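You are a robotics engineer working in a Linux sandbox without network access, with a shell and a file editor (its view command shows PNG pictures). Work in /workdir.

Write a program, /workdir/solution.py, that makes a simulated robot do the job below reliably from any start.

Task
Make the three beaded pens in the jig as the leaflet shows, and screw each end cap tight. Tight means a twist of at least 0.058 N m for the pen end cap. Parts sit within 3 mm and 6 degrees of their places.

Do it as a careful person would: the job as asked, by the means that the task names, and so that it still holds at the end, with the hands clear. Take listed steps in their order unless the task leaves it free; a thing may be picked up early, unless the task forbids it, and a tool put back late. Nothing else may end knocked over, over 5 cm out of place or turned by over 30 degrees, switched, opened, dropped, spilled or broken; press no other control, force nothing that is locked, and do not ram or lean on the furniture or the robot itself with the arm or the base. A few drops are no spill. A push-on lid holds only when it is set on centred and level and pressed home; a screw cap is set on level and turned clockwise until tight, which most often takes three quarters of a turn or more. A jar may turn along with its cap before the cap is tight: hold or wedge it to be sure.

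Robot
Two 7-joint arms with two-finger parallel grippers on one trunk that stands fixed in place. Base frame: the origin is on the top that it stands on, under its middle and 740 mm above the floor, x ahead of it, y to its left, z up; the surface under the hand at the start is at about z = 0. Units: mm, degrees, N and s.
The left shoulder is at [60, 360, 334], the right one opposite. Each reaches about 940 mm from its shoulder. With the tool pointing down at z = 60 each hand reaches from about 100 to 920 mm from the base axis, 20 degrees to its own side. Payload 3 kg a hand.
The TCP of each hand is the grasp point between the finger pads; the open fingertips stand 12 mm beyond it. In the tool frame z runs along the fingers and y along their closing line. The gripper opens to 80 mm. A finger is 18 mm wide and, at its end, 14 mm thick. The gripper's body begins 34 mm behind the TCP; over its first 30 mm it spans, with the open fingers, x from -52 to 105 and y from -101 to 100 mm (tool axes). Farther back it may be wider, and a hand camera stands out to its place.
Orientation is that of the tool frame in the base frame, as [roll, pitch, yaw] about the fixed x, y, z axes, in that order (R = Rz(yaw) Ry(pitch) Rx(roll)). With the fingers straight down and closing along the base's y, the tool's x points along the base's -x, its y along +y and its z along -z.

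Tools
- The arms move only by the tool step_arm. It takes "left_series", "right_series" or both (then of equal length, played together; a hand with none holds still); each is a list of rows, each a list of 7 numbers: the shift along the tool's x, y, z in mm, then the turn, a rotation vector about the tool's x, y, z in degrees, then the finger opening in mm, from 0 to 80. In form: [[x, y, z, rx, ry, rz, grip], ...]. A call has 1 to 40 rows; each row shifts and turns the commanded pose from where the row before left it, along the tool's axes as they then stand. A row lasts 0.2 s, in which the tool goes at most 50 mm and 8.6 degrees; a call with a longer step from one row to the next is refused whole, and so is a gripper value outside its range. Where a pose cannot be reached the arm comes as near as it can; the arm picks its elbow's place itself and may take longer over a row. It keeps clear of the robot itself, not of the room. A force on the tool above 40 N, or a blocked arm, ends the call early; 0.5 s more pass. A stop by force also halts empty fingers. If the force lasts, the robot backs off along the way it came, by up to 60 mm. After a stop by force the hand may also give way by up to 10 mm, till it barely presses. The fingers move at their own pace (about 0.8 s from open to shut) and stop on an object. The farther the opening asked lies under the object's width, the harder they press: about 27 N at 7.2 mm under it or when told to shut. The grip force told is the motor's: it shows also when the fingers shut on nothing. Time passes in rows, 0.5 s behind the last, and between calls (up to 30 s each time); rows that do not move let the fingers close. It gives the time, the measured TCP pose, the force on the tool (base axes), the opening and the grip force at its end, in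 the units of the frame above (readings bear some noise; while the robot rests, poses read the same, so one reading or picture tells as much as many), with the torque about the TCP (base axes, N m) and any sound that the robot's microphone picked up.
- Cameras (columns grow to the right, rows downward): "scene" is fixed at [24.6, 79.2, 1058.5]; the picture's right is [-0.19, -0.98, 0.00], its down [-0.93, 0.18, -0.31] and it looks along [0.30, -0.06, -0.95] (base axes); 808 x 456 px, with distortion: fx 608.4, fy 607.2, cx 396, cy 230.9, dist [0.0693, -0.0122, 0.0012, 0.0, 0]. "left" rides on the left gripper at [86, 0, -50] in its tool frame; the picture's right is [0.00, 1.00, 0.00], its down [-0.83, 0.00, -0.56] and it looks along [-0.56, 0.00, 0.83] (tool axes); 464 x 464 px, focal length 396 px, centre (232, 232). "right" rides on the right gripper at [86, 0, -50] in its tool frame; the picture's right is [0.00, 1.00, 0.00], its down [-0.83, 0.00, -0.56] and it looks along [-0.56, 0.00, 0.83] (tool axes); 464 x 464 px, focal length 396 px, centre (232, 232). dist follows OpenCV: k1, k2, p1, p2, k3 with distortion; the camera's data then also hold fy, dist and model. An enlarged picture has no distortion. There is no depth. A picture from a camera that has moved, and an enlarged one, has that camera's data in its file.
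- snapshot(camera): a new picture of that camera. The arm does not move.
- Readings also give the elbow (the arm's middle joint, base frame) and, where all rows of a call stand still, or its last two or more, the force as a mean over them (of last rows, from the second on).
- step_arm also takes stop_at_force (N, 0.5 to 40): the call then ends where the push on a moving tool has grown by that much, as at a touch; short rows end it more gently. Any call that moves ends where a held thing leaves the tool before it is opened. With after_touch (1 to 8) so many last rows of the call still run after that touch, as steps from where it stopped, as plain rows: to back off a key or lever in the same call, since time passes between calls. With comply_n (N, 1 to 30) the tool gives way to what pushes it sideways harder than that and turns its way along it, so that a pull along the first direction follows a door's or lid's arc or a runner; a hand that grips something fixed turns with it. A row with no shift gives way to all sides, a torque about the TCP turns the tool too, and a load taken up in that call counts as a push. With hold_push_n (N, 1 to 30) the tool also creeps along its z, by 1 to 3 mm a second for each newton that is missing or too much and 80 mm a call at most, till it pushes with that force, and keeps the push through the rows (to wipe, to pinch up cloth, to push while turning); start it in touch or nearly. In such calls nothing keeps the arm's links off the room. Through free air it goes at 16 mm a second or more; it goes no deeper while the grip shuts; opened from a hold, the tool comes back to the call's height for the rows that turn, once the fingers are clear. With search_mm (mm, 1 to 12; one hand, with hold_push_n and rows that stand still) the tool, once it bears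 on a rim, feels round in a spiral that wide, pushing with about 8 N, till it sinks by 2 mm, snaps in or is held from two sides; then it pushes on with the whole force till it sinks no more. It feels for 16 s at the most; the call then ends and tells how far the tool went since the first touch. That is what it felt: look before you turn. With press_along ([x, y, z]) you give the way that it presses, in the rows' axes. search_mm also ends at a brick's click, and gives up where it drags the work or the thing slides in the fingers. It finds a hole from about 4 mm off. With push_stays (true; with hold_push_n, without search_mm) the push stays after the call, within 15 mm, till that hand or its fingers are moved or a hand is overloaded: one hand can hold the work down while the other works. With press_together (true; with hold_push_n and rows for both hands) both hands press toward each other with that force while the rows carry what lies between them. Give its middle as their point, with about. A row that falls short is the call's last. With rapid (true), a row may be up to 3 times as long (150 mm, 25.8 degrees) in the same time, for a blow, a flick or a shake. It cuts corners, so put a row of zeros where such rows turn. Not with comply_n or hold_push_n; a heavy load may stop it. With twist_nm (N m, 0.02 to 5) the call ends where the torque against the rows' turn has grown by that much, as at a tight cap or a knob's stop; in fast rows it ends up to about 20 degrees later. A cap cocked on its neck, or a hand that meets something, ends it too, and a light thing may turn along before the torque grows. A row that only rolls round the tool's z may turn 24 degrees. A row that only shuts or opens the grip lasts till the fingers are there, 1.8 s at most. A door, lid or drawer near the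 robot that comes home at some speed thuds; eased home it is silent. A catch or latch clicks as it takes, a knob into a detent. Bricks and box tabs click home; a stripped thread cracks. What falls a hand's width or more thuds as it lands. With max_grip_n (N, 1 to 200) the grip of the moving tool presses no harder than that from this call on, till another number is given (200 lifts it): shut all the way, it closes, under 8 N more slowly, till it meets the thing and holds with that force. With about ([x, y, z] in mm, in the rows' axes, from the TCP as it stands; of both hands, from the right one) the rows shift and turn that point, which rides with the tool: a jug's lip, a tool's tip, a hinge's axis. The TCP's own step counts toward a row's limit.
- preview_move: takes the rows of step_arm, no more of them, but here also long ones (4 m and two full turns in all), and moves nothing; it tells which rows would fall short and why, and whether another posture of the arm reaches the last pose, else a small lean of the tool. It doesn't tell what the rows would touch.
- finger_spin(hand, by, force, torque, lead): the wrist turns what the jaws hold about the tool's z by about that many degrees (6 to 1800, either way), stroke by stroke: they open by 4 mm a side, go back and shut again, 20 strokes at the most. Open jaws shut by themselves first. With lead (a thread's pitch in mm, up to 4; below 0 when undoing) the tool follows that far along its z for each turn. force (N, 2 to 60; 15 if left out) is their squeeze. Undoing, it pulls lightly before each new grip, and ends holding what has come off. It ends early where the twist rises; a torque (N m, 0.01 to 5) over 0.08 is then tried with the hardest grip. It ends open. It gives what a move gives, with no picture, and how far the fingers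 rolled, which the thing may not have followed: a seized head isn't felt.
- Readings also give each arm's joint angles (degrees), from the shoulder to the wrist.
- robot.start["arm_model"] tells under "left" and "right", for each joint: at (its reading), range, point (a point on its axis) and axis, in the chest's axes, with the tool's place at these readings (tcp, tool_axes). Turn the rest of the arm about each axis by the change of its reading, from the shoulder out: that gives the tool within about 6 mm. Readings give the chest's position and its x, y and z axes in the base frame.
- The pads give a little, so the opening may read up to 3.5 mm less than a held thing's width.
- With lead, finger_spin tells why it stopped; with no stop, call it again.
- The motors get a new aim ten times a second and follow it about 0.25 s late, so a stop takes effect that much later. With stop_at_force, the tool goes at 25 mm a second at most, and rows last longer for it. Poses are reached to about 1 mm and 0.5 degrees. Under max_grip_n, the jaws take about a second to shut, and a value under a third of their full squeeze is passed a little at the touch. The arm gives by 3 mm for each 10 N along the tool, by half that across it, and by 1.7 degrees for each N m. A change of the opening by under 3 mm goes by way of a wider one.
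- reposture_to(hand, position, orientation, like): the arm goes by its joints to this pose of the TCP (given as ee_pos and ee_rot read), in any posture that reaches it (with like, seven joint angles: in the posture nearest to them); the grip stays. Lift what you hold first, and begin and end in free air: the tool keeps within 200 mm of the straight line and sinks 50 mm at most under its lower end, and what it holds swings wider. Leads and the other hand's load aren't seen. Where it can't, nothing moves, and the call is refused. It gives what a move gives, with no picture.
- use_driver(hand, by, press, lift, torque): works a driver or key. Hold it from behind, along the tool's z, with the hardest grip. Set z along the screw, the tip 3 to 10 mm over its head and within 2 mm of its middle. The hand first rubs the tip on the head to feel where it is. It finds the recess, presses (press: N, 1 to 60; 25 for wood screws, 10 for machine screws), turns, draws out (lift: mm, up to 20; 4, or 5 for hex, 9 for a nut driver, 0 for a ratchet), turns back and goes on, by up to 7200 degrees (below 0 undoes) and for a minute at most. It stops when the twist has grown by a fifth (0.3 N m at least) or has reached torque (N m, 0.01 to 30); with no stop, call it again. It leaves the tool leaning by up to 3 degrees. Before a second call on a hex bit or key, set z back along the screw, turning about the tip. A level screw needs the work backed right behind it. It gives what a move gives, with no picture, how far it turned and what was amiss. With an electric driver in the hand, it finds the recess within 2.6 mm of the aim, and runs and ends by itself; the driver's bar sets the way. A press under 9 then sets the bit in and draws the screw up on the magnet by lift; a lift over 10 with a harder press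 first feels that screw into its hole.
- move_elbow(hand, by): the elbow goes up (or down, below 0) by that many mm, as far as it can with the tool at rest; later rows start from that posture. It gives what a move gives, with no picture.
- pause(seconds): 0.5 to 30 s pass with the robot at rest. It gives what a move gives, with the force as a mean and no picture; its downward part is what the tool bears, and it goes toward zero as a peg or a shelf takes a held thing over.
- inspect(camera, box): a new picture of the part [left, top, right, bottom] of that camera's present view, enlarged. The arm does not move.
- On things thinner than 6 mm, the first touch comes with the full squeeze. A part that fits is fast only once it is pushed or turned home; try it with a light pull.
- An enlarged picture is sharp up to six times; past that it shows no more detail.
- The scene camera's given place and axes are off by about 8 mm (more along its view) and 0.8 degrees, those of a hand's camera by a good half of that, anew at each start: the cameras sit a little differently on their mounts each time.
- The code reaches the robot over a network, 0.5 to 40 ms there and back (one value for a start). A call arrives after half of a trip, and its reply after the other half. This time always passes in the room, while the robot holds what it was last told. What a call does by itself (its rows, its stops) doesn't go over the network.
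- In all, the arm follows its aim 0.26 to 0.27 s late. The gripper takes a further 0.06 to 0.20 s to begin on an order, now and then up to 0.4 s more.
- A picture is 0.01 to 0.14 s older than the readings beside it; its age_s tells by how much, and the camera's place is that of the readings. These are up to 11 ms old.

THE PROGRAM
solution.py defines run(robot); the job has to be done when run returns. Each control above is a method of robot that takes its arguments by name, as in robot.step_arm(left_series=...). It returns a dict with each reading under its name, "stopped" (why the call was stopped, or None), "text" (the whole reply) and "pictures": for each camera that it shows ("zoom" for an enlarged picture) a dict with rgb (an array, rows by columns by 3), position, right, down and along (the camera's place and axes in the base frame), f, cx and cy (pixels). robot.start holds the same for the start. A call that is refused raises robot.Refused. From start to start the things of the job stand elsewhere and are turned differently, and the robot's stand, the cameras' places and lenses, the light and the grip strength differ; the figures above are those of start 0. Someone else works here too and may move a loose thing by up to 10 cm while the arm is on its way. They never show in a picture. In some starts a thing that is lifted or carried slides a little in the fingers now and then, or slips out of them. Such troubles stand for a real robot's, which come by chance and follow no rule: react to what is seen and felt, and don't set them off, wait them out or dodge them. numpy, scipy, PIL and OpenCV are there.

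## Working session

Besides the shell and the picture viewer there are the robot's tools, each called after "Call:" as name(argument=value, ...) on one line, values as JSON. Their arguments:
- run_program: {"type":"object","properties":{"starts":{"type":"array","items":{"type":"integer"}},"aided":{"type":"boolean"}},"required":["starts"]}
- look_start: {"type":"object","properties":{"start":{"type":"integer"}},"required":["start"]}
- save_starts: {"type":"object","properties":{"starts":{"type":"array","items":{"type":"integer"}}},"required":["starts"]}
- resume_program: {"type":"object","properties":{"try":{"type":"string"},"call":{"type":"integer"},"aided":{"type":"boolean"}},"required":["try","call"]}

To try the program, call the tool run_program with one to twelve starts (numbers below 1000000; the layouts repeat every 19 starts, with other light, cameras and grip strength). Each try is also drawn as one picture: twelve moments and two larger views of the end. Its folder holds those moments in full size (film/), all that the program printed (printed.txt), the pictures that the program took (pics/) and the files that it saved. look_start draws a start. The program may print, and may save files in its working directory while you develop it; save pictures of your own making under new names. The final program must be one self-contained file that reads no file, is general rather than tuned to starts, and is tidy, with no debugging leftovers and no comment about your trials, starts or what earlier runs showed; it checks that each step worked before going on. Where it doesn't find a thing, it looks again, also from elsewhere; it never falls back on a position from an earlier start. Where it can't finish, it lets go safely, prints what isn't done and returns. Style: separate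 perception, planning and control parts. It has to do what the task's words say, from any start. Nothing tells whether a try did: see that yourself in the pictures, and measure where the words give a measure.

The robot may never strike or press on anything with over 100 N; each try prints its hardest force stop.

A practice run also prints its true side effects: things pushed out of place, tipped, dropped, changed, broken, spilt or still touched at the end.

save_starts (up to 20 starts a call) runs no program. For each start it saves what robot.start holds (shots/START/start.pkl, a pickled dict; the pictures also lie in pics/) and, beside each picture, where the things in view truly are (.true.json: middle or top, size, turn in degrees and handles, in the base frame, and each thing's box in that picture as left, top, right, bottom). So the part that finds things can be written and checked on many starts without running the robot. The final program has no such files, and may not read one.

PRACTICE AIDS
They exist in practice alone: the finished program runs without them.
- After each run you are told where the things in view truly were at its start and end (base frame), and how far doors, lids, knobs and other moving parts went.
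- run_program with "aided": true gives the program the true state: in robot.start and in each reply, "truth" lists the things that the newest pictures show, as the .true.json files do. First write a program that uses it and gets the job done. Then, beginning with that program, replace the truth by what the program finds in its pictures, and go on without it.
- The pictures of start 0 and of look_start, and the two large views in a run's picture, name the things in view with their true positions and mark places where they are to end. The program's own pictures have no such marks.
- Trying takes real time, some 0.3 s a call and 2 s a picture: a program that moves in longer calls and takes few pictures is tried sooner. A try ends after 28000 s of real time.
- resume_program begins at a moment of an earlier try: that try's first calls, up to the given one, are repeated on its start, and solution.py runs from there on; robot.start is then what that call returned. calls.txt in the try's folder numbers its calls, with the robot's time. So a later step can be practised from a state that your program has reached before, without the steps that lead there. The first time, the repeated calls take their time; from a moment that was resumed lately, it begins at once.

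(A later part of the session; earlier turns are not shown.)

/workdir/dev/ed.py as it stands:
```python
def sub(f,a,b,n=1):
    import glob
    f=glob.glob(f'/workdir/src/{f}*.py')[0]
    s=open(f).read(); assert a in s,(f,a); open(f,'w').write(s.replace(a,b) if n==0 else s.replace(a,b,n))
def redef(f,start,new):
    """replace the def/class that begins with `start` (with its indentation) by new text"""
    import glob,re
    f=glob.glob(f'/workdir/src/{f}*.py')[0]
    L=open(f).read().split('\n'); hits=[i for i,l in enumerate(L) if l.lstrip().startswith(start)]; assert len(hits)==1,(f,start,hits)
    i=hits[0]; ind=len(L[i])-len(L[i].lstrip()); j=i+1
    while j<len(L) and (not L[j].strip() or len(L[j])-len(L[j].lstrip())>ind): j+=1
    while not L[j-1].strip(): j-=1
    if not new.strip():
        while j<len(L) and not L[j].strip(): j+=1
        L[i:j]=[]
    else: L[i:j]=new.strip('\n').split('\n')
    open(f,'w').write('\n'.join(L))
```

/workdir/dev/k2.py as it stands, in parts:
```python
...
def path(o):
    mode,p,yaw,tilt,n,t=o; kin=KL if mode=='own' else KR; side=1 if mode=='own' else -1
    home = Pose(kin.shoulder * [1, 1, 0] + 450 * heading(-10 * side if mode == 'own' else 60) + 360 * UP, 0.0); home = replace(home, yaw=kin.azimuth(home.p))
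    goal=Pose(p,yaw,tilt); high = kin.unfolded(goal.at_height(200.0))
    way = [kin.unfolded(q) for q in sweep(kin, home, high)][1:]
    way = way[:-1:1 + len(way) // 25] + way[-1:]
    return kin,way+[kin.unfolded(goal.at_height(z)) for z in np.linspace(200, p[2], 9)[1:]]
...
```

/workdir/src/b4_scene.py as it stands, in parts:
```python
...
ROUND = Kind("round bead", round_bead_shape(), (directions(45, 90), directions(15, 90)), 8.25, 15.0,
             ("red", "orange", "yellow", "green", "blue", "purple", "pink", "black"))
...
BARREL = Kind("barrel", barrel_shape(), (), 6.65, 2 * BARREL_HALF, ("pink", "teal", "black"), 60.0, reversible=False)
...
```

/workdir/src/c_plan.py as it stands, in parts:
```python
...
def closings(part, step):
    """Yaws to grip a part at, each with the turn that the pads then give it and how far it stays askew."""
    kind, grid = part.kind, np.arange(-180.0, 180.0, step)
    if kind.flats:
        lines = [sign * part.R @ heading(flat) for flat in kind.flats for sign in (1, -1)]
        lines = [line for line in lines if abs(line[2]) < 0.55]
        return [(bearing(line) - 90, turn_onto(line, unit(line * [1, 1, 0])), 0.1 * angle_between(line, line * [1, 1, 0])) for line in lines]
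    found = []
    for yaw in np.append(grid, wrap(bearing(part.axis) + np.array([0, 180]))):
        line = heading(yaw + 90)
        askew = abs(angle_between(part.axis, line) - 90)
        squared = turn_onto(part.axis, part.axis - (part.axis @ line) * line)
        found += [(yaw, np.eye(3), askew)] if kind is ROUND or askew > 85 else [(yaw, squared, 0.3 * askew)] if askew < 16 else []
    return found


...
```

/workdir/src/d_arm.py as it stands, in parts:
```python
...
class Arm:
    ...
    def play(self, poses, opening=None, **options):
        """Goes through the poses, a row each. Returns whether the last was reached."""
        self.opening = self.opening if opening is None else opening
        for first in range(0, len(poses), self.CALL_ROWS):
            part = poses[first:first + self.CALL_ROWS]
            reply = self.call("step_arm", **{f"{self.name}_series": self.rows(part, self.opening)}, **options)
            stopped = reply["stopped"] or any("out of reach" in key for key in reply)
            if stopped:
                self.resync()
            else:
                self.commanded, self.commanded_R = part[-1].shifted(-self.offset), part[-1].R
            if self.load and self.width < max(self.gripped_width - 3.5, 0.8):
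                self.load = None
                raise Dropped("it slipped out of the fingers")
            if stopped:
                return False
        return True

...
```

```bash
cd /workdir && cat src/b4_scene.py; cat dev/hook.py
```

```text
# ======================================================================================
# Perception: what is known of the scene
# ======================================================================================

@dataclass(frozen=True, eq=False)
class Kind:
    """A kind of part. Its own z runs along its hole, or along a barrel toward the rod's tip."""
    name: str
    shape: Shape
    turns: tuple                # the ways it may lie: roughly, and finely
    radius: float
    length: float
    colours: tuple
    period: float = 0.0         # it looks the same when turned by this much; 0 if round
    flats: tuple = ()           # the bearings, in its own frame, across which it can be gripped; () for any
    reversible: bool = True


ROUND = Kind("round bead", round_bead_shape(), (directions(45, 90), directions(15, 90)), 8.25, 15.0,
             ("red", "orange", "yellow", "green", "blue", "purple", "pink", "black"))
WOODEN = Kind("wooden bead", wooden_bead_shape(), (directions(30, 90), directions(18, 90)), 9.0, 22.0, ("brown",))
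LANTERN = Kind("lantern bead", lantern_shape(), tuple(spun(directions(step, 90), (0, 15, 30)) for step in (45, 18)), 10.5, 22.0,
               ("gold",), 45.0, (22.5, 67.5, 112.5, 157.5))
DAISY = Kind("daisy bead", daisy_shape(), (daisy_turns(15, (0, 22.5)), daisy_turns(10, np.arange(0, 180, 22.5))), 11.3, 22.0,
             ("white",), 180.0, (90.0, 0.0))
CAP = Kind("end cap", cap_shape(), (directions(36, 180), directions(18, 180)), 6.35, 15.0, ("chrome",), reversible=False)
BARREL = Kind("barrel", barrel_shape(), (), 6.65, 2 * BARREL_HALF, ("pink", "teal", "black"), 60.0, reversible=False)


@dataclass(frozen=True, eq=False)
class Flat:
    """A flat piece of furniture: its looks, the yaws that it may have, and its size."""
    shape: Shape
    yaws: range
    half: tuple
    top: float


PEG_BOARD = Flat(board_shape(100, 120), range(-90, 90, 3), (100, 120), BOARD_TOP)
BARREL_BOARD = Flat(board_shape(100, 100), range(-45, 45, 3), (100, 100), BOARD_TOP)
JIG = Flat(jig_shape(), range(0, 360, 4), (95, 42.5), PLATE_TOP)
FLATS = (PEG_BOARD, BARREL_BOARD, JIG)

COLOURS = {  # hue, its spread, then the ranges of saturation and value
    "red": (-4, 7, 0.5, 1.0, 0.3, 1.0), "orange": (33, 7, 0.4, 1.0, 0.45, 1.0), "yellow": (51, 7, 0.3, 1.0, 0.45, 1.0),
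    "green": (146, 12, 0.3, 1.0, 0.25, 1.0), "teal": (168, 16, 0.15, 1.0, 0.2, 1.0), "blue": (206, 12, 0.3, 1.0, 0.3, 1.0),
    "purple": (283, 14, 0.3, 1.0, 0.25, 1.0), "pink": (333, 13, 0.12, 0.62, 0.45, 1.0), "black": (0, 999, 0.0, 0.6, 0.0, 0.18),
    "brown": (20, 12, 0.1, 0.8, 0.12, 0.75), "gold": (39, 10, 0.35, 0.95, 0.35, 1.0), "white": (0, 999, 0.0, 0.25, 0.55, 1.0),
    "chrome": (0, 999, 0.0, 0.45, 0.25, 1.0)}


def colour_at(views, place, radius):
    """Hue, saturation and value of what the views show round a place."""
    spots = shift_grid(radius, radius / 4, [0.0])[:, :2]
    spots = spots[np.hypot(*spots.T) <= radius]
    rgb = np.median([sample(view.rgb, view.project(place + spots @ view.axes.T[:2])) for view in views], axis=(0, 1))
    return cv2.cvtColor(np.float32([[rgb / 255]]), cv2.COLOR_RGB2HSV)[0, 0]


def colour_misfit(hsv, name):
    """About 1 at the edge of what passes for the named colour."""
    hue, spread, *ranges = COLOURS[name]
    beyond = np.abs(hsv[..., 1:] - np.clip(hsv[..., 1:], ranges[::2], ranges[1::2])) / 0.06
    return np.sqrt((wrap(hsv[..., 0] - hue) / spread) ** 2 + (beyond ** 2).sum(-1))


@dataclass(frozen=True)
class Column:
    """An obstacle that stands on the table: a rectangle grown by a radius, up to a top
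    that may rise along its own x."""
    at: np.ndarray
    top: float
    radius: float = 0.0
    half: tuple = (0.0, 0.0)
    yaw: float = 0.0
    slope: float = 0.0

    def distance(self, points):
        (c, s, _), dx, dy = heading(self.yaw), points[..., 0] - self.at[0], points[..., 1] - self.at[1]
        x = c * dx + s * dy
        u, v = np.abs(x) - self.half[0], np.abs(c * dy - s * dx) - self.half[1]
        beside = np.hypot(np.maximum(u, 0), np.maximum(v, 0)) + np.minimum(np.maximum(u, v), 0) - self.radius
        above = (points[..., 2] - self.top - self.slope * np.clip(x, -self.half[0], self.half[0])) / np.hypot(1, self.slope)
        return np.hypot(np.maximum(beside, 0), np.maximum(above, 0)) + np.minimum(np.maximum(beside, above), 0)


UNSEEN = [Column(np.array([300.0, 0.0]), 170.0, 0.0, (300.0, 800.0)),       # what to keep above before anything is known
          Column(np.array([750.0, 0.0]), 275.0, 0.0, (250.0, 800.0))]


def distance_to(columns, points, horizon=60.0):
    """How far each point is from the nearest column, up to the horizon."""
    flat = points.reshape(-1, 3)
    low, high = flat.min(0), flat.max(0)
    nearest = np.full(points.shape[:-1], horizon, np.float32)
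    for column in columns:
        gap = np.linalg.norm(np.clip(column.at[:2], low[:2], high[:2]) - column.at[:2]) - np.hypot(*column.half) - column.radius
        if max(gap, low[2] - column.top - column.slope * column.half[0]) < horizon:
            nearest = np.minimum(nearest, column.distance(points))
    return nearest


def in_sight(columns, eye, place, girth=4.0, skip=14.0):
    steps = np.arange(skip, max(np.linalg.norm(eye - place) - 20, skip + 1), 4.0)
    return distance_to(columns, place + steps[:, None] * unit(eye - place), 2 * girth + 1).min() > girth


@dataclass(eq=False)
class Part:
    kind: Kind
    p: np.ndarray
    R: np.ndarray
    hsv: np.ndarray
    support: float = 0.0
    sunk: float = 0.0           # how deep a barrel stands in a hole
    examined: bool = False      # whether it has been seen from close by

    @property
    def axis(self):
        return self.R[:, 2]

    @property
    def tip(self):
        return self.p + self.kind.length / 2 * self.axis

    @property
    def ends(self):
        return np.array([2 * self.p - self.tip, self.tip])

    @property
    def sure(self):
        return self.kind is BARREL or self.support > 0.48

    @property
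    def lean(self):
        """How far it is from standing upright."""
        angle = angle_between(self.axis, UP)
        return min(angle, 180 - angle) if self.kind.reversible else angle

    @property
    def unrest(self):
        """How far it is from the way it rests on the table."""
        return abs(90 - self.lean) if self.kind is BARREL else self.lean

    @property
    def shape(self):
        return barrel_shape(self.sunk) if self.sunk else self.kind.shape

    def carried(self, p, R):
        """The part as it lies when its frame of reference is at that pose."""
        return replace(self, p=p + R @ self.p, R=R @ self.R)

    def seen_from(self, p, R):
        return replace(self, p=(self.p - p) @ R, R=R.T @ self.R)

    def columns(self):
        points = self.p + self.kind.shape.points @ self.R.T
        if self.sunk:
            return [Column(self.p, self.p[2] + COLLAR_TOP, 8.0), Column(self.tip, self.tip[2], 2.0)]
        centre, size, yaw = cv2.minAreaRect(points[:, :2].astype(np.float32))
        radius = 0.5 * min(size) * (1.0 if self.kind is ROUND or self.axis[2] > 0.95 else 0.4)
        return [Column(np.array(centre), points[:, 2].max(), radius, (size[0] / 2 - radius, size[1] / 2 - radius), yaw)]


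@dataclass(eq=False)
class Pen:
    """One of the jig's three places and what has been put there, from the barrel up."""
    colour: str
    index: int
    stack: list = field(default_factory=list)
    barrel: Part = None

    @property
    def beaded(self):
        return sum(kind.length for kind in self.stack if kind not in (BARREL, CAP))

    def seat(self, kind, below=None):
        """How far above the barrel's middle a part's middle lies, on top of all or of so many parts."""
        return BARREL_HALF + 1.0 if kind is CAP else COLLAR_TOP + sum(bead.length for bead in self.stack[1:below]) + kind.length / 2


@dataclass(eq=False)
class Scene:
    fixed: list                 # the robot's own feet
    peg_board: Fit = None
    barrel_board: Fit = None
    jig: Fit = None
    leaflet: Fit = None
    pens: list = field(default_factory=list)
    parts: list = field(default_factory=list)

    def socket(self, pen):
        return self.jig.p + self.jig.R @ SOCKETS_AT[pen.index]

    def holders(self):
        return self.barrel_board.p + HOLDERS_AT @ self.barrel_board.R.T

    def holes(self):
        """Where a loose barrel may stand, in a holder or an empty socket: its foot, its yaw and the hole's depth."""
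        depth = SOCKET_TOP - PLATE_TOP
        return ([(foot, bearing(self.barrel_board.R[:, 0]), HOLDER_TOP - BOARD_TOP) for foot in self.holders()]
                + [(self.socket(pen) - depth * UP, bearing(self.jig.R[:, 1]), depth) for pen in self.pens if not pen.barrel])

    @property
    def flats(self):
        return [self.peg_board, self.barrel_board, self.jig]

    def slabs(self):
        return [Column(fit.p, model.top, 0.0, model.half, bearing(fit.R[:, 0])) for fit, model in zip(self.flats, FLATS) if fit]

    def shift(self, index, new):
        """Notes that one of the flat things has been moved, with what stands on it."""
        old, slab = self.flats[index], self.slabs()[index]
        for part in self.parts + [pen.barrel for pen in self.pens if pen.barrel]:
            if slab.distance(part.p * [1, 1, 0]) < 0:
                moved = part.seen_from(old.p, old.R).carried(new.p, new.R)
                part.p, part.R = moved.p, moved.R
        old.p, old.R = new.p, new.R

    def level(self, place):
        """The height of what one would stand a thing on there."""
        return max([slab.top for slab in self.slabs() if slab.distance(place * [1, 1, 0]) < 0], default=0.0)

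    def pegs(self):
        pegs = self.peg_board.p + PEGS_AT @ self.peg_board.R.T
        pins = self.barrel_board.p + (HOLDERS_AT * [-1, 1, 1]) @ self.barrel_board.R.T
        return ([Column(at, 13.0, 4.8) for at in pegs] + [Column(at, 27.0, 1.8) for at in pegs]
                + [Column(at, 14.0, 1.5) for at in pins])

    def tall_furniture(self):
        run, yaw = LEAFLET_TOP / LEAFLET_SLOPE, bearing(self.leaflet.R[:, 0])
        return [*self.fixed, *(Column(at, HOLDER_TOP, 12.0) for at in self.holders()),
                *(Column(self.socket(pen), SOCKET_TOP, 12.0) for pen in self.pens),
                Column(self.leaflet.p + run / 2 * heading(yaw), LEAFLET_TOP / 2, 0.0, (run / 2, LEAFLET_HALF + 5), yaw, LEAFLET_SLOPE),
                Column(self.leaflet.p + (run + 20) * heading(yaw), LEAFLET_TOP, 0.0, (22, LEAFLET_HALF + 5), yaw)]

    def pen_columns(self, pen):
        if not pen.barrel:
            return []
        top = pen.barrel.p[2] + COLLAR_TOP + pen.beaded
        capped = [Column(pen.barrel.tip, pen.barrel.tip[2] + 11, 7.0)]
        return pen.barrel.columns() + [Column(pen.barrel.p, top, 12.0)] * (pen.beaded > 0) + capped * (CAP in pen.stack)

    def obstacles(self, but=None):
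        """Everything that stands on the table and its slabs, but for the given part."""
        if not self.pens:
            return [*self.fixed, *UNSEEN]
        return [*self.pegs(), *self.tall_furniture(),
                *(column for part in self.parts if part is not but and part.sure for column in part.columns()),
                *(column for pen in self.pens for column in self.pen_columns(pen))]

    def screens(self, but=None):
        """The obstacles that are tall enough to hide a part."""
        return [column for column in self.obstacles(but) if column.top > 35]

    def candidates(self, kind, colour):
        """The loose parts that pass for what is asked, the likeliest first."""
        parts = sorted((part for part in self.parts if part.kind is kind), key=lambda part: -part.support)
        if len(kind.colours) == 1 or not parts:
            return parts
        misfits, limit = np.array([[colour_misfit(part.hsv, name) for name in kind.colours] for part in parts]), 4.0 if kind is BARREL else 2.5
        rows, columns = optimize.linear_sum_assignment(np.minimum(misfits, limit + 0.5) ** 2 - [[part.support] for part in parts])
        return [parts[i] for i, j in zip(rows, columns) if kind.colours[j] == colour and misfits[i, j] < limit]

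    def lookalikes(self, kind, colour):
        """The parts that have only been seen from afar and may yet be what is asked."""
        def may_be(part):
            if BARREL in (kind, part.kind):
                return part.kind is kind
            return colour_misfit(part.hsv, colour) < 2.5 or min(colour_misfit(part.hsv, name) for name in part.kind.colours) > 1.6

        return sorted((part for part in self.parts if not part.examined and may_be(part)), key=lambda part: colour_misfit(part.hsv, colour))
# ---- development logging
import time as _time, pickle as _pickle, traceback as _tb, functools as _ft, copy as _copy
np.set_printoptions(precision=1, suppress=True, linewidth=220)
_D = dict(truth=[], t=0.0, pics=0, log=open('log.txt', 'w', buffering=1), rec=[], t0=_time.time(), calls=0, all={})
def _say(*a): print('%4d %5.0f' % (_D['calls'], _D['t']), *a, file=_D['log'])
def _near(p, word=''):
    T = [t for t in _D['truth'] if word in t['name'] and not any(w in t['name'] for w in ('board', 'leaflet', 'jig'))]
    if not T: return ''
    t = min(T, key=lambda t: np.linalg.norm(np.array(t['centre']) - p))
    return f"<{t['name'].replace('round ','').replace('pen ','')} err {p - t['centre']} yaw {t['yaw']:.0f} tilt {t['tilt']}>"
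def _ps(q): return 'None' if not q else f"{getattr(getattr(q,'kind',None),'name','')} {q.p} lean {angle_between(q.R[:,2],UP):.1f} yaw {bearing(q.R[:,0]):.1f} sup {q.support:.2f}"
_call = Arm.call
class _Timeout(BaseException): pass
def _call2(self, control, **k):
    if _time.time() - _D['t0'] > 5400: raise _Timeout()
    r = _call(self, control, **k); _D['calls'] += 1; _D['t'] = r.get('time', _D['t'])
    if r.get('truth') is not None and r.get('pictures'): _D['truth'] = r['truth']
    if r.get('truth'): _D['last'] = r['truth']
    if r.get('pictures'):
        for q in r['pictures'].values(): _D['pics'] += 1; q['index'] = _D['pics']
    odd = {a: b for a, b in r.items() if 'out of reach' in a or a == 'heard'}
    if r.get('stopped') or odd: _say('  STOP', self.name, control, (r.get('stopped') or '')[:150], odd, self.p, 'F', self.read('force'), 'q', np.round(self.read('joint angles')).astype(int))
    if control == 'finger_spin': _say('  spin', r['fingers rolled'], r['strokes'], self.p)
    return r
Arm.call = _call2
_vinit = View.__init__
def _vinit2(self, picture, camera, opening):
    _vinit(self, picture, camera, opening); self.index = picture.get('index'); self.truth = _D['truth']
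View.__init__ = _vinit2
def _plain(x):
    if isinstance(x, View): return dict(view=x.index, size=x.rgb.shape[0], f=x.f, centre=x.centre, nominal=x.nominal, opening=x.opening, cam=_copy.deepcopy(vars(x.camera)), truth=x.truth)
    if isinstance(x, Part): return dict(part=x.kind.name, p=x.p, R=x.R, hsv=x.hsv, support=x.support, sunk=x.sunk)
    if isinstance(x, Fit): return dict(fit=1, p=x.p, R=x.R, support=x.support)
    if isinstance(x, Kind): return dict(kind=x.name)
    if isinstance(x, Camera): return dict(camera=_copy.deepcopy(vars(x)))
    if isinstance(x, Pen): return dict(pen=x.colour, index=x.index, stack=_plain(x.stack), barrel=_plain(x.barrel))
    if isinstance(x, Scene): return dict(scene={k: _plain(v) for k, v in vars(x).items() if k != 'fixed'})
    if isinstance(x, (list, tuple)): return [_plain(y) for y in x]
    return None if callable(x) else x
def _record(name, show):
    f = globals()[name]
    def g(*a, **k):
        args = _plain(a); t = _time.process_time(); r = f(*a, **k)
        _D['rec'].append((name, args, k, _plain(r)))
        _say(f'  #{len(_D["rec"]) - 1} {name} {_time.process_time() - t:.1f}s', show(r, *a)); return r
    globals()[name] = g
_record('measure_part', lambda r, part, views: f"{len(views)}v {_ps(r)} " + (f"hsv {r.hsv.round(2).tolist()} " + _near(r.p) if r else _near(part.p)))
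_record('measure_barrel', lambda r, views, *a: f"{len(views)}v {_ps(r)} tip {r.tip} " + _near(r.p, 'pen barrel'))
_record('find_fallen', lambda r, views, colour, taken: f"{len(views)}v {colour} " + ' '.join(_ps(q) + _near(q.p, 'pen barrel') for q in r))
_record('measure_socket', lambda r, views, place, *a: f"{len(views)}v {_ps(r)} moved {r.p - place}")
_record('measure_again', lambda r, part, view: f"sup {r.support:.2f} moved {r.p - part.p} tip {r.tip - part.tip} " + _near(r.p))
_record('measure_load', lambda r, load, view: f"sup {r.support:.2f} at {r.p} axis {np.round(100 * r.axis).astype(int)} moved {r.p - load.p} " + _near(r.carried(view.tool_p, view.tool_R).p))
_record('measure_seat', lambda r, kind, barrel, seat, views, *a: f"{kind.name} {len(views)}v {_ps(r)} over {r.p[2] - barrel.p[2] - seat:.1f} " + _near(r.p))
_record('calibrate_near', lambda r, cam, S, m: f"{len(S)} agree {r} err {cam.error.round(2).tolist()} off {cam.arm_offset.round(2).tolist()}")
_record('find_small_parts', lambda r, *a: ' '.join(f"{q.kind.name[:3]}{q.support:.2f}({q.p[0]:.0f},{q.p[1]:.0f})" for q in r))
def _trace(cls, name, before=None, after=None):
    f = getattr(cls, name)
    def g(self, *a, **k):
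        if before: _say(name, before(self, *a, **k))
        r = f(self, *a, **k)
        if after: _say(' ' + name, '->', after(r, self, *a, **k))
        return r
    setattr(cls, name, g)
def _po(q): return f"{q.p} yaw {q.yaw:.0f} tilt {q.tilt:.0f}"
_trace(Assembly, 'fit', lambda s, pen, kind, colour: f"======== {colour} {kind.name} -> {pen.colour}  real {_time.time() - _D['t0']:.0f} cpu {_time.process_time():.0f}")
_trace(Assembly, 'approach', None, lambda r, *a: f"{r.arm.name} {_po(r.pose)} cost {r.cost:.1f} direct {r.direct} at {r.load.p} q {np.round(r.arm.read('joint angles')).astype(int)}")
_trace(Assembly, 'pick', None, lambda _, s, r, *a: f"width {r.arm.width} of {r.width:.1f} F {r.arm.read('gripper_force')}")
_record('find_hole', lambda r, part, views: f"{len(views)}v {_ps(r[0])} clear {r[1]}")
_trace(Assembly, 'enter', lambda s, arm, goal, mouth, way: f"goal {_po(goal)} mouth {mouth}", lambda r, s, arm, goal, *a: f"{r} {arm.p - goal.p} F {arm.read('force')}")
_trace(Assembly, 'recover', lambda s: 'SETBACK ' + _tb.format_exc().strip().splitlines()[-1])
_trace(Assembly, 'make_room', lambda s, w: '====', lambda r, s, w: f'cpu {_time.process_time():.0f}')
_trace(Finishing, 'skew', None, lambda r, s: f'{r} ' + _jig() + ' ' + _stack(s.pen.barrel.p))
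_trace(Assembly, 'set_down', None, lambda r, s, arm: _po(arm.pose))
_trace(Cell, 'survey', None, lambda r, s: f"jig {_ps(s.scene.jig)} leaflet {_ps(s.scene.leaflet)} " + str([a.camera.error.round(2).tolist() + a.camera.arm_offset.round(2).tolist() for a in s.arms]))
_trace(Cell, 'refind', lambda s, arm, m: f'REFIND {FLATS.index(m)}', lambda r, s, arm, m: _ps(s.scene.flats[FLATS.index(m)]))
_trace(Cell, 'look_round', lambda s, p: f'SEARCH {p}')
_trace(Cell, 'sweep_table', lambda s, shift: shift)
_go = Cell.go
def _go2(self, arm, goal, opening, then=()):
    r = _go(self, arm, goal, opening, then)
    if not r: _say('  NOWAY', arm.name, _po(arm.aim), '->', _po(goal), np.round(arm.read('joint angles')).astype(int))
    return r
Cell.go = _go2
def _stack(p):
    return ' '.join(f"{t['name'].replace('round ','').replace('pen ','')[-11:]} z{t['centre'][2]:.1f} y{t['yaw']:.0f}" for t in sorted(_D.get('last', []), key=lambda t: t['centre'][2]) if np.linalg.norm((t['centre'] - p)[:2]) < 9 and 'jig' not in t['name'])
def _jig(): return ' '.join(f"jig {t['yaw']:.0f}" for t in _D.get('last', []) if 'jig' in t['name'])
_trace(Arm, 'wrench', None, lambda r, s, angle, twist: f"{r} ({angle}, {twist}) yaw {s.aim.yaw:.1f} M {np.round(1000 * np.array(s.read('moment')))} grip {s.read('gripper_force')} w {s.width} " + _stack(s.p))
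_burden = Arm.burden
def _burden2(self):
    r = _burden(self)
    if abs(r) > 0.35: _say(f'  burden {r:.2f}')
    return r
Arm.burden = _burden2
for _n in ('screw_down', 'prove', 'true_bead', 'true_up'):
    _trace(Finishing, _n, lambda s, *a: f"== {s.pen.colour} {s.arm.name} real {_time.time() - _D['t0']:.0f}", lambda r, s, *a: _jig() + ' ' + _stack(s.pen.barrel.p))
_trace(Finishing, 'hold', None, lambda r, s, rise, yaw, width: f"{_po(s.arm.pose)} F {s.arm.read('force')}")
_run = run
def run(robot):
    try: _run(robot)
    except BaseException: _say(_tb.format_exc()); print(_tb.format_exc()[-600:])
    _say('END real %.0f cpu %.0f' % (_time.time() - _D['t0'], _time.process_time()))
    _pickle.dump(_D['rec'], open('rec.pkl', 'wb')); print(' ' * 2500)
```

```bash
cd /workdir && cat src/b5_survey.py; cat dev/rec.py; cat lg.sh; cat build.py; cat dev/xp3.py
```

```text
# ======================================================================================
# Perception: finding things on the table
# ======================================================================================

class Plan:
    """A grid over the work area, onto which views are laid out flat."""

    def __init__(self, cell, low=(40.0, -660.0), high=(660.0, 660.0)):
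        self.cell, self.low = cell, np.array(low)
        self.xy = np.dstack(np.meshgrid(*(np.arange(a, b, cell) for a, b in zip(low, high))))
        self.size = self.xy.shape[:2]

    @staticmethod
    def under(view, z, cell):
        """A grid over what a view shows of the table."""
        corners = view.on_level(np.array(view.rgb.shape[1::-1]) * [[0, 0], [0, 1], [1, 0], [1, 1]], z)[:, :2]
        return Plan(cell, np.maximum(corners.min(0), [-200, -750]), np.minimum(corners.max(0), [800, 750]))

    def points(self, z):
        return np.dstack([self.xy, np.full(self.size, z)])

    def edges(self, view, z, faint=2.0):
        """The view's edge field as it would lie on a level, and the cells that it shows."""
        pixels, shown = view.project(self.points(z)), view.shows(self.points(z))
        blur = 0.4 * self.cell * view.f / (view.eye[2] - z)
        flat = sample(cv2.GaussianBlur(view.rgb, (0, 0), blur), pixels, cv2.BORDER_REPLICATE)
        return edge_field(*sharp_gradients(flat, shown=shown), faint) * shown, shown


def match_flat(shape, plan, field_, yaws):
    """Lays the shape's lines on an edge field at each yaw. Returns the best place and turn."""
    size = [cv2.getOptimalDFTSize(n + 50) for n in plan.size]
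    spectrum, best = fft.fft2(field_.astype(np.complex64), size), (-np.inf, None, None)
    for yaw in yaws:
        R = turn(yaw * UP)
        cells, along = np.round(shape.lines.at @ R.T / plan.cell).astype(int), shape.lines.along @ R.T
        stamp = np.zeros(size, np.complex64)
        np.add.at(stamp, (cells[:, 1], cells[:, 0]), -(along[:, 0] + 1j * along[:, 1]) ** 2)
        score = fft.ifft2(spectrum * fft.fft2(stamp).conj()).real[:plan.size[0], :plan.size[1]]
        cell = np.unravel_index(score.argmax(), plan.size)
        best = max(best, (score[cell], np.append(plan.xy[cell], 0.0), R), key=lambda entry: entry[0])
    return best[1:]


def find_flat(models, views):
    """Finds flat things in views from above."""
    plan = Plan(2.0)
    fields, shown = zip(*(plan.edges(view, BOARD_TOP) for view in views))
    field_ = sum(fields) / np.maximum(np.sum(shown, 0), 1)
    field_ = ndimage.gaussian_filter(field_.real, 0.8) + 1j * ndimage.gaussian_filter(field_.imag, 0.8)
    fits = []
    for model in models:
        p, R = match_flat(model.shape, plan, field_, model.yaws)
        patches = [Patch(view, p, 150) for view in sorted(views, key=lambda view: np.linalg.norm(view.eye - p))[:4]]
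        fits.append(refine(model.shape, patches, p, R, spread=(5, 5, 0, 0, 0, 5), reaches=(3, 2, 1.2, 0.8, 0.5, 0.5)))
        field_ = field_ * (np.abs((plan.points(0) - p) @ R)[..., :2] > np.add(model.half, 3)).any(-1)
    return fits


def is_gone(model, fit, views):
    """Whether the views clearly miss a flat thing's edges where they were."""
    now = judge(model.shape, [Patch(view, fit.p, 150) for view in views], fit.p, fit.R, reach=1.2)
    return now.support < 0.25 and now.evidence < -10


def find_leaflet(spots, views):
    """Finds the leaflet's face among the spots, then its sides in the views."""
    spots = spots[(np.abs(spots - [500, 0, 145]) < [300, 600, 120]).all(1)]
    best = (0, 0.0, 0.0)
    for yaw in np.arange(-60, 60, 0.5):
        feet = np.sort(spots @ heading(yaw) - spots[:, 2] / LEAFLET_SLOPE)
        counts = np.searchsorted(feet, feet + 3.0) - np.arange(len(feet))
        best = max(best, (counts.max(), yaw, feet[counts.argmax()] + 1.5)) if len(feet) else best
    count, yaw, foot = best
    if count < 30:
        return None
    R, shape = turn(yaw * UP), leaflet_shape()
    x, y, z = (spots @ R).T
    low, high = np.percentile(y[np.abs(x - z / LEAFLET_SLOPE - foot) < 2], [2, 98])
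    patches = [Patch(view, R @ [foot + 60, (low + high) / 2, 100], 500) for view in views]
    middles = np.arange(min(high - LEAFLET_HALF, (low + high) / 2) - 5, max(low + LEAFLET_HALF, (low + high) / 2) + 10, 5.0)
    return best_fit(shape, patches, [(R @ [foot, middle, 0], R) for middle in middles], spread=(2, 5, 0, 0, 0, 0.5), frame=R, reaches=(3, 1.5, 0.8))


def read_labels(jig, views):
    """The jig's three places, each with its label's colour."""
    hsv = [colour_at([view for view in views if view.shows(at)], at, 5.0) for at in jig.p + LABELS_AT @ jig.R.T]
    misfits = [[min(colour_misfit(x, name), 4.0) if name != "black" else 2.0 for name in BARREL.colours] for x in hsv]
    return [Pen(BARREL.colours[j], i) for i, j in zip(*optimize.linear_sum_assignment(misfits))]


def round_spots(scene, view, level=12.0):
    """Places where the view shows a small closed outline, and how clearly."""
    plan = Plan.under(view, level, 0.9)
    field_, shown = plan.edges(view, level, faint=5.0)
    x, y = np.meshgrid(*2 * [plan.cell * np.arange(-17, 18)])
    scores = []
    for radius in (5.0, 6.5, 8.3, 10.0, 11.5):
        band = np.exp(-0.5 * ((np.hypot(x, y) - radius) / (0.12 * radius)) ** 2)
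        wanted = np.exp(2j * np.arctan2(y, x)) * band / band.sum()
        scores.append(sum(cv2.filter2D(take(field_).astype(np.float32), -1, take(wanted)) for take in (np.real, np.imag)))
    score = np.max(scores, 0)
    peaks = (score == ndimage.maximum_filter(score, 13)) & (score > 0.22) & shown
    screens, pegs, spots = scene.screens(), scene.pegs(), []
    for clear, small, place in zip(score[peaks], np.argmax(scores, 0)[peaks] < 2, plan.points(level)[peaks]):
        if in_sight(screens, view.eye, place, 2.0) and not (small and distance_to(pegs, place) < 1.5):
            spots.append((clear, view.on_level(view.project(place), scene.level(place) + level)))
    return spots


def identify(views, place, shifts, spread_z, finely):
    """The small part that the views show near a place, if any."""
    patches, hsv, best = [Patch(view, place, 14 + np.abs(shifts).max()) for view in views], colour_at(views, place, 6.0), (0.0, None)
    for kind in (ROUND, WOODEN, LANTERN, CAP, DAISY):
        if min(colour_misfit(hsv, name) for name in kind.colours) < 3.0:
            starts = search(kind.shape, patches, place, kind.turns[finely], shifts, 4)
            fit = best_fit(kind.shape, patches, starts, spread=(5, 5, spread_z, 30, 30, 30))
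            part = Part(kind, fit.p, fit.R, colour_at(views, fit.p, 0.7 * kind.radius), fit.support)
            worth = fit.evidence - 3 * min(colour_misfit(part.hsv, name) for name in kind.colours) ** 2
            best = max(best, (worth, part if fit.support > 0.4 else None), key=lambda entry: entry[0])
    return best[1]


def clear_views(scene, views, place, count):
    """The nearest views in which nothing stands before a place."""
    screens = scene.screens()
    views = [view for view in views if view.shows(place + circle(9, 0, 6)).all() and in_sight(screens, view.eye, place)]
    return sorted(views, key=lambda view: np.linalg.norm(view.eye - place))[:count]


def find_small_parts(scene, views, wanted, most):
    """Looks at the clearest spots of the views, at the places that are wanted."""
    spots, tried, parts = [spot for view in views for spot in round_spots(scene, view)], [], []
    for _, place in sorted(spots, key=lambda spot: -spot[0]):
        if len(tried) < most and wanted(place) and all(np.linalg.norm(place - other) > 8 for other in tried) \
                and all(np.linalg.norm((place - part.p)[:2]) > part.kind.radius + 2 for part in parts):
            tried.append(place)
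            place = np.append(place[:2], scene.level(place) + 9.0)
            seeing = clear_views(scene, views, place, 2)
            parts += filter(None, [identify(seeing, place, shift_grid(9.0, 1.0, [0.0]), 2.5, False)] if seeing else [])
    parts.sort(key=lambda part: -part.support)
    return [part for i, part in enumerate(parts)
            if all(np.linalg.norm((part.p - other.p)[:2]) > 0.6 * (part.kind.radius + other.kind.radius) for other in parts[:i])]


def measure_part(part, views):
    """What close views show at a part's place."""
    found = identify(views, part.p, shift_grid(6.0, 0.7, np.arange(-3.0, 4.0, 1.5)), 4.0, True)
    return found and stood_up(found)


def stood_up(part):
    """A part that is nearly upright stands exactly so."""
    return replace(part, R=turn_onto(part.axis, UP * np.sign(part.axis[2])) @ part.R) if part.lean < 6 else part


def find_hole(daisy, views):
    """A daisy's hole runs through one of four pairs of petals. Returns the daisy turned to the
    likeliest of them, and whether the views clearly show a hole there."""
    findings = []
    for roll in (0, 45, 90, 135):
        turned, dark, seen = replace(daisy, R=daisy.R @ turn([0, roll, 0])), 0.02, 0.2
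        for view, end in product(views, (1, -1)):
            spots = turned.p + [[x, y, 10.9 * end] for y in (-3.5, -0.8, 0.8, 3.5) for x in (-0.5, 0.5)] @ turned.R.T
            facing = end * turned.axis @ unit(view.eye - turned.p)
            if facing > 0.35 and view.shows(spots).all():
                shades = sample(view.rgb, view.project(spots)).reshape(4, -1).mean(1)
                dark, seen = dark + facing * (1 - shades[1:3].mean() / max(shades[[0, 3]].min(), 1.0)), seen + facing
        findings.append((dark / seen, turned))
    darkness, likeliest = max(findings, key=lambda finding: finding[0])
    return stood_up(likeliest), darkness > 0.22


def measure_barrel(views, foot, yaw, sunk, beaded=0.0, lean=2.4):
    """The barrel that stands in a hole with its foot at that place."""
    shape, pivot = barrel_shape(sunk, beaded), foot + sunk / 2 * UP
    patches = [Patch(view, foot + (sunk / 2 + BARREL_HALF + 10) * UP, 55) for view in views]
    turns = [turn(tilt) @ turn(yaw * UP) for tilt in shift_grid(lean, 0.6, [0.0])]
    starts = [(pivot + (BARREL_HALF - sunk / 2) * R[:, 2], R) for R in turns]
    starts.sort(key=lambda start: -judge(shape, patches, *start, reach=0.7).evidence)
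    fit = best_fit(shape, patches, starts[:4], spread=(2, 2, 1, 2, 2, 8))
    starts = sorted(((fit.p, R) for R in spun([fit.R], range(-28, 30, 4))), key=lambda start: -judge(shape, patches, *start, reach=0.3).evidence)
    fit = best_fit(shape, patches, starts[:3], spread=(1, 1, 1, 1, 1, 4), reaches=(0.35, 0.25, 0.2, 0.2))
    return Part(BARREL, fit.p, fit.R, colour_at(views, fit.p - 14 * fit.R[:, 2], 3.0), fit.support, sunk)


def find_barrels(views, holes):
    """The barrels that stand in these holes."""
    found = []
    for foot, yaw, depth in holes:
        seeing = [view for view in views if view.shows(foot + [[0, 0, 30], [0, 0, 85]]).all()]
        seeing.sort(key=lambda view: abs(angle_between(view.eye - foot - 60 * UP, UP) - 30))
        found += [measure_barrel(seeing[:3], foot, yaw, depth, lean=1.2)] if seeing else []
    return [part for part in found if part.support > 0.25]


def strangeness(view, colour):
    """For each pixel how far it is from a colour."""
    return np.minimum(colour_misfit(cv2.cvtColor(view.rgb / np.float32(255), cv2.COLOR_RGB2HSV), colour), 3.0).astype(np.float32)


def streaks(view, strange):
    """Where a view shows a streak of a colour, as long and as wide as a barrel's body: how clearly, its middle and its direction."""
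    plan = Plan.under(view, 10.0, 1.5)
    points, (x, y) = plan.points(10.0), np.meshgrid(*2 * [plan.cell * np.arange(-22, 23)])
    flat, yaws, scores = np.where(view.shows(points), sample(strange, view.project(points)), np.float32(3.0)), np.arange(0.0, 180.0, 5.0), []
    for c, s, _ in heading(yaws):
        long, aside = np.abs(c * x + s * y) < 30, np.abs(c * y - s * x)
        body, flanks = long & (aside < 4.5), long & (np.abs(aside - 11) < 2.5)
        scores.append(cv2.filter2D(flat, -1, flanks / flanks.sum() - body / body.sum()))
    score = np.max(scores, 0)
    peaks = (score == ndimage.maximum_filter(score, 21)) & (score > 0.7)
    return list(zip(score[peaks], points[peaks], heading(yaws[np.argmax(scores, 0)[peaks]])))


def measure_fallen(views, poses, reaches=(2.0, 1.4, 1.0, 0.7, 0.5, 0.35)):
    """The barrel that lies or leans at about one of these poses."""
    shape, patches = BARREL.shape, [Patch(view, poses[0][0], 90) for view in views]
    fit = best_fit(shape, patches, poses, spread=(5, 5, 8, 8, 8, 8), reaches=reaches)
    for shifts, rolls in ((np.arange(-9.0, 9.1, 0.6), [0]), ([0.0], range(-28, 30, 4))):
        starts = [(fit.p + shift * fit.R[:, 2], R) for shift in shifts for R in spun([fit.R], rolls)]
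        starts.sort(key=lambda start: -judge(shape, patches, *start, reach=0.35).evidence)
        fit = best_fit(shape, patches, starts[:3], spread=(1, 1, 1, 1, 1, 4), frame=fit.R, reaches=(0.5, 0.35, 0.25, 0.2))
    return Part(BARREL, fit.p, fit.R, colour_at(views, fit.p - BODY_BELOW * fit.R[:, 2], 4.0), fit.support)


def find_fallen(views, colour, taken):
    """The barrel of that colour which lies or leans somewhere, away from the places that are taken."""
    strange, found = {view: strangeness(view, colour) for view in views}, []
    seen = sorted(((*streak, view) for view in views for streak in streaks(view, strange[view])), key=lambda streak: -streak[0])
    along = np.array([-40, -28, -20, -10, 0, 10, 20, 28, 40])[:, None]
    for _, place, direction, first in seen[:8]:
        sight, rises = unit(first.eye - place), np.radians(np.arange(-72.0, 73.0, 4.0))[:, None]
        middles = place + np.array([(z - 10) / sight[2] * sight + shift * direction for z in np.arange(6.0, 75.0, 3.0) for shift in range(-9, 10, 3)])
        axes = unit(direction + np.tan(rises) * sight)
        points = middles[:, None, None] + along * axes[:, None]
        seeing = sorted((view for view in views if view.shows(place + along * direction).all()), key=lambda view: np.linalg.norm(view.eye - place))[:3]
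        cost = np.abs(axes[:, 2]) / 4 + middles[:, 2:] / 300 + 9.0 * (middles[:, 2:] - 40 * np.abs(axes[:, 2]) < 0)
        for view in seeing:
            blurred = cv2.GaussianBlur(strange[view], (0, 0), 3.0 * view.f / view.depth(place))
            cost = cost + sample(blurred, view.project(points), cv2.BORDER_REPLICATE) @ np.where(np.abs(along[:, 0]) < 30, 1.0, -1.0) / 7 / len(seeing)
        i, j = np.unravel_index(cost.argmin(), cost.shape)
        poses = [(middles[i] + BODY_BELOW * way, turn_onto(UP, way)) for way in (axes[j], -axes[j])]
        found += [measure_fallen(seeing, poses)] if seeing else []
    found = [part for part in found if part.support > 0.3 and colour_misfit(part.hsv, colour) < 3.0 and part.p[2] > -10
             and all(np.linalg.norm(part.p - place) > 25 for place in taken)]
    return sorted(found, key=lambda part: -part.support)[:1]


def measure_socket(views, place, jig_R, heights=(0.0,)):
    shape, R = socket_shape(), jig_R @ turn(90 * UP)
    patches = [Patch(view, place - 10 * UP, 28) for view in views]
    starts = search(shape, patches, place, spun([R], (-3, 0, 3)), shift_grid(5.0, 0.5, heights), 2)
    return best_fit(shape, patches, starts, spread=(3, 3, 0.5, 0, 0, 3))


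def measure_again(part, view):
    """Where one more view shows a part that may have shifted a little on the table."""
    fit = refine(part.shape, [Patch(view, part.p, 0.5 * part.kind.length + 10)], part.p, part.R, spread=(0.7, 0.7, 0.1, 0.3, 0.3, 1))
    return replace(part, p=fit.p, R=fit.R, support=fit.support)


def measure_load(gripped, view):
    """Where a view of the hand's own camera shows the part that it holds (tool frame). From
    where it was gripped, the part can slide down between the pads and swing about them."""
    kind, part = gripped.kind, gripped.carried(view.tool_p, view.tool_R)
    spare = max(kind.length / 2 - kind.radius, 0.0)
    pivot = np.clip(-gripped.p @ gripped.axis, -spare, spare) * UP
    shape, patches, at = kind.shape.about(pivot), [Patch(view, part.p, 0.7 * kind.length + 14)], part.p + part.R @ pivot
    kept = refine(shape, patches, at, part.R, spread=(0.05, 0.5, 2.0, 1, 0.5, 3), frame=view.tool_R)
    swings, slides = np.arange(-24.0, 25.0, 6.0), range(0, 15, 5)
    if kind is BARREL:
        swings, slides = (np.arange(-6.0, 6.1, 0.6), range(0, 40, 5)) if part.lean < 10 else (np.arange(-90.0, 90.1, 0.9), range(0, 10, 5))
    turns, shifts = [turn(swing * view.tool_R[:, 1]) @ part.R for swing in swings], np.outer(np.arange(-2.5, 2.6, 0.5), UP)
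    starts = [start for slide in slides for start in search(shape, patches, at - slide * UP, turns, shifts, 2)]
    slid = best_fit(shape, patches, starts, spread=(0.05, 0.5, 2.0, 1, 4, 3), frame=view.tool_R)
    fit = slid if slid.evidence > kept.evidence + 7 + 0.2 * abs(kept.evidence) else kept
    return replace(gripped, p=fit.p - fit.R @ pivot, R=fit.R, support=fit.support).seen_from(view.tool_p, view.tool_R)


def measure_seat(kind, barrel, seat, views, turns, highest):
    """Where on a barrel's rod the views show a part of that kind: at its seat, or up to so far above."""
    patches = [Patch(view, barrel.p + (seat + 4) * barrel.axis, 26) for view in views]
    shifts = np.array([rise * barrel.axis + shift for rise in np.arange(-2.0, highest, 0.7) for shift in shift_grid(1.5, 0.5, [0.0])])
    starts = search(kind.shape, patches, barrel.p + seat * barrel.axis, turns, shifts, 3)
    return best_fit(kind.shape, patches, starts, spread=(0.7, 0.7, 3, 2, 2, 8))

import os; os.environ['OMP_NUM_THREADS']='1'; os.environ['OPENBLAS_NUM_THREADS']='1'
import sys,time,glob,pickle; sys.path.insert(0,'/workdir')
from mont import mont
exec(''.join(open(f).read() for f in sorted(glob.glob('/workdir/src/[abc]*.py'))))
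np.set_printoptions(precision=2, suppress=True, linewidth=200)
KINDS={k.name:k for k in (ROUND,WOODEN,LANTERN,DAISY,CAP,BARREL)}
class Run:
    def __init__(s,d):
        s.dir=d if os.path.isdir(d) else glob.glob(f'/workdir/runs/{d}')[0]
        s.rec=pickle.load(open(s.dir+'/rec.pkl','rb'))
        s.files=[f for f in sorted(glob.glob(s.dir+'/pics/*.png'),key=lambda f:int(os.path.basename(f).split('_')[0])) if not os.path.basename(f).startswith('000_')]
    def rgb(s,i): return cv2.imread(s.files[i-1])[:,:,::-1].copy()
    def load(s,x):
        if isinstance(x,(list,tuple)): return [s.load(y) for y in x]
        if not isinstance(x,dict): return x
        if 'view' in x:
            v=View.__new__(View); i=x['view']; v.rgb=s.rgb(i)
            if x['size']>v.rgb.shape[0]: v.rgb=stitch({'rgb':s.rgb(i-1)},[{'rgb':s.rgb(i+k)} for k in range(4)])['rgb']
            v.camera=Camera(); vars(v.camera).update(x['cam']); v.opening,v.f,v.centre,v.nominal,v.truth=x['opening'],x['f'],x['centre'],x['nominal'],x['truth']; v.file=s.files[i-1]; v.place(); return v
        if 'part' in x: return Part(KINDS[x['part']],x['p'],x['R'],x['hsv'],x['support'],x.get('sunk',0.0))
        if 'fit' in x: return Fit(x['p'],x['R'],x['support'])
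        if 'kind' in x: return KINDS[x['kind']]
        if 'pen' in x: return Pen(x['pen'],x['index'],s.load(x['stack']),s.load(x['barrel']))
        if 'camera' in x: c=Camera(); vars(c).update(x['camera']); return c
        if 'scene' in x: return Scene([Column(np.array([60,360.]),400,72,(0,23)),Column(np.array([60,-360.]),400,72,(0,23)),Column(np.array([4,0.]),400,50)],**{k:s.load(v) for k,v in x['scene'].items()})
        return x
    def get(s,i): n,a,k,r=s.rec[i]; return s.load(a),k,s.load(r)
    def of(s,name): return [i for i,r in enumerate(s.rec) if r[0]==name]
def runs(pat): return [Run(d) for d in sorted(glob.glob(f'/workdir/runs/{pat}')) if os.path.exists(d+'/rec.pkl')]
def draw(shape,view,p,R,reach,size=464,centre=None,dots=True):
    centre=p if centre is None else centre
    patch=Patch(view,centre,reach); s=size/(2*reach/patch.mm_per_px); c=patch.project(centre)
    M=np.array([[s,0,size/2-s*c[0]],[0,s,size/2-s*c[1]]]); im=cv2.warpAffine(patch.rgb[:,:,::-1].copy(),M,(size,size),flags=cv2.INTER_CUBIC)
    at,px,nr,w=patch.edges_of(shape,p,R)
    if len(at) and dots:
        o,wo=patch.nearest_edges(px,nr,0.22)
        for q,x in zip((px-c)*s+size/2,wo): cv2.circle(im,(int(q[0]*16),int(q[1]*16)),12,(0,int(255*x),int(255*(1-x))),-1,cv2.LINE_AA,4)
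    return im
def truth_near(view,p,word=''):
    T=[t for t in view.truth if word in t['name'] and not any(w in t['name'] for w in('board','leaflet','jig'))]
    return min(T,key=lambda t:np.linalg.norm(np.array(t['centre'])-p)) if T else None
def kins(n=0):
    s=pickle.load(open(f'/workdir/shots/{n%19}/start.pkl','rb'))
    return [Kinematics(s['arm_model'][h],np.array(s['chest position']),np.transpose(s['chest axes'])) for h in('left','right')]
def scene_of(r):
    a,k,res=r.get(r.of('find_small_parts')[0]); sc=a[0]; sc.parts=sc.parts+res
    sc.fixed=[Column(np.array([60,360.]),400,97),Column(np.array([60,-360.]),400,97),Column(np.array([4,0.]),400,70)]
    return sc
def future(sc):
    sc.parts=[q for q in sc.parts if q.kind is not BARREL]
    for pen in sc.pens:
        pen.barrel=Part(BARREL,sc.socket(pen)+[0,0,33],np.eye(3),None,sunk=36); pen.stack=[BARREL,ROUND,DAISY,ROUND]
    return sc
#!/bin/bash
# lg.sh RUN [grep pattern]: the notable lines
grep -E "${2:-====|SETBACK|NOWAY|STOP|spin|twist|tighten|enter -> False|JIG|sweep|END|Trace|set_down}" runs/$1/log.txt | grep -v "the force on the tool changed by as" | sed 's/<run_path>.//; s/stopped in //; s/ step_arm//' | cut -c1-${3:-170} | awk '{k=$1 $3; if(k==p){n++; if(n>0) next} else n=0; p=k; print}'
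"""python3 build.py [dev]  -> solution.py"""
import glob,sys
s=''.join(open(f).read() for f in sorted(glob.glob('/workdir/src/*.py')))
for extra in sys.argv[1:]: s+='\n\n'+open(f'/workdir/dev/{extra}.py').read()
compile(s,'solution.py','exec'); open('/workdir/solution.py','w').write(s); print(len(s.splitlines()),'lines')
def _xrun(robot):
    cell = Cell(robot); assembly = Assembly(cell); scene = cell.scene
    cell.survey()
    rng = np.random.default_rng(int(abs(scene.jig.p[0]) * 1000))
    pens = sorted(scene.pens, key=lambda pen: BARREL.colours.index(pen.colour))
    for arm in cell.arms[::-1]: cell.calibrate_near(arm)
    assembly.make_room(sum(LEAFLET_STEPS, ()))
    shares = [rng.uniform(0.3, 0.8), rng.uniform(0.8, 1.1), rng.uniform(0.0, 0.3)]; rng.shuffle(shares)
    for k, pen in enumerate(pens):
        try:
            part = cell.find(BARREL, pen.colour, pen)
            grasp = assembly.take(part, pen, []); arm = grasp.arm
            at = part.p + shares[k] * (scene.socket(pen) - part.p) + rng.normal(0, 8, 3)
            cell.travel(arm, Pose(np.append(at[:2], rng.uniform(180, 250)), arm.aim.yaw, rng.choice([0, 0, 20])))
            arm.release(20.0); arm.call('pause', seconds=2.0); cell.lost_at = arm.p
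            _say('XP DROP', at)
        except Setback as s: _say('XP', s); assembly.recover()
        ok = assembly.fit(pen, BARREL, pen.colour)
        _say('XP RESULT', pen.colour, ok)
    for arm in cell.arms: cell.park(arm)
_run = _xrun
```

```bash
cd /workdir && cp -r src src_029 && python3 - <<'E'
import sys; sys.path.insert(0,'/workdir/dev')
from ed import *
sub('c',"""        found += [(yaw, np.eye(3), askew)] if kind is ROUND or askew > 85 else""","""        found += [(yaw, np.eye(3), askew)] if kind is ROUND or askew > 85 and kind is not BARREL else""")
sub('d',"self.opening = self.opening if opening is None else opening","self.opening = min(self.opening if opening is None else opening, 80.0)")
E
awk '$1>=325 && $1<=375' runs/029_start76/log.txt | cut -c1-230
```

```text
 331   581   #76 measure_load 0.7s sup 0.74 at [-24.9   0.1   6.9] axis [100   0   1] moved [-0.   0.1 -0.6] <teal barrel err [-0.5  0.2  0.5] yaw 13 tilt 90>
 331   581  pick -> width 1.9 of 3.0 F 23.0
 335   592   #77 measure_socket 0.1s 2v  [343.3  10.2  48.3] lean 0.0 yaw 0.4 sup 0.78 moved [ 0.1 -0.   0.3]
 336   592   #78 measure_load 0.6s sup 0.84 at [ -5.2   1.1 -14.9] axis [24 -4 97] moved [ 19.7   1.1 -22.4] <teal barrel err [25.5 -6.6 14.5] yaw -10 tilt 110>
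 336   592 recover SETBACK <run_path>.Setback: as it is held, it cannot be put on
 339   599   STOP right step_arm  {'heard': 'thud'} [406.3  -4.2 226.9] F [0.3, -0.2, 0.5] q [  -9    8   51  127   11   59 -132]
 340   601 look_round SEARCH [406.3  -4.2 226.9]
 358   610   #79 measure_barrel 0.2s 1v barrel [ 381.2 -225.7   77.2] lean 2.0 yaw -22.8 sup 0.14 tip [ 383.4 -226.6  146.2] <black barrel err [  1.2 -60.7   0.2] yaw -90 tilt 0>
 358   610   #80 measure_barrel 0.3s 2v barrel [ 380.5 -165.5   75.8] lean 0.3 yaw 1.3 sup 0.61 tip [ 380.3 -165.2  144.8] <black barrel err [ 0.5 -0.5 -1.2] yaw -90 tilt 0>
 358   610   #81 measure_barrel 0.3s 2v barrel [344.7  11.8  78.7] lean 0.4 yaw -8.1 sup 0.15 tip [345.1  11.5 147.7] <pink barrel err [  1.7 -58.2  -2.3] yaw -90 tilt 1>
 358   610   #82 measure_barrel 0.3s 2v barrel [345.  -49.   83.4] lean 2.1 yaw 20.8 sup 0.17 tip [347.5 -49.  152.4] <teal barrel err [-62.  -21.   69.4] yaw -88 tilt 96>
 358   610   #83 find_fallen 4.2s 3v teal barrel [407.3 -27.5  14.1] lean 95.7 yaw 98.3 sup 0.75<teal barrel err [0.3 0.5 0.1] yaw -88 tilt 96>
 365   642   #84 find_fallen 2.6s 3v teal barrel [406.9 -28.   14.5] lean 96.0 yaw -101.4 sup 0.70<teal barrel err [-0.1 -0.   0.5] yaw -88 tilt 96>
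 366   655  approach -> right [447.7 -29.1  13.7] yaw -1 tilt 0 cost 10.2 direct False at [40.8 -0.  -0.8] q [-76 -46 121 130  65  43   0]
 368   656   #85 measure_again 0.0s sup 0.73 moved [ 0.2  0.  -0. ] tip [ 0.2 -0.  -0.2] <teal barrel err [0.1 0.  0.5] yaw -88 tilt 96>
 370   660   STOP right step_arm stopped in row 1 (right hand): the force on the tool passed its limit at 40 N (the readings are from after the stop); the commanded pose is now the me {} [446.8 -27.   13.2] F [0.1, 1.2, 0.8] q [-8
 375   666   #86 measure_load 0.6s sup 0.68 at [39.6 -0.1 -1.5] axis [-99   0  11] moved [-0.  -0.1 -0. ] <teal barrel err [0.7 0.6 0.1] yaw -88 tilt 96>
 375   666  pick -> width 1.7 of 3.0 F 22.6
```

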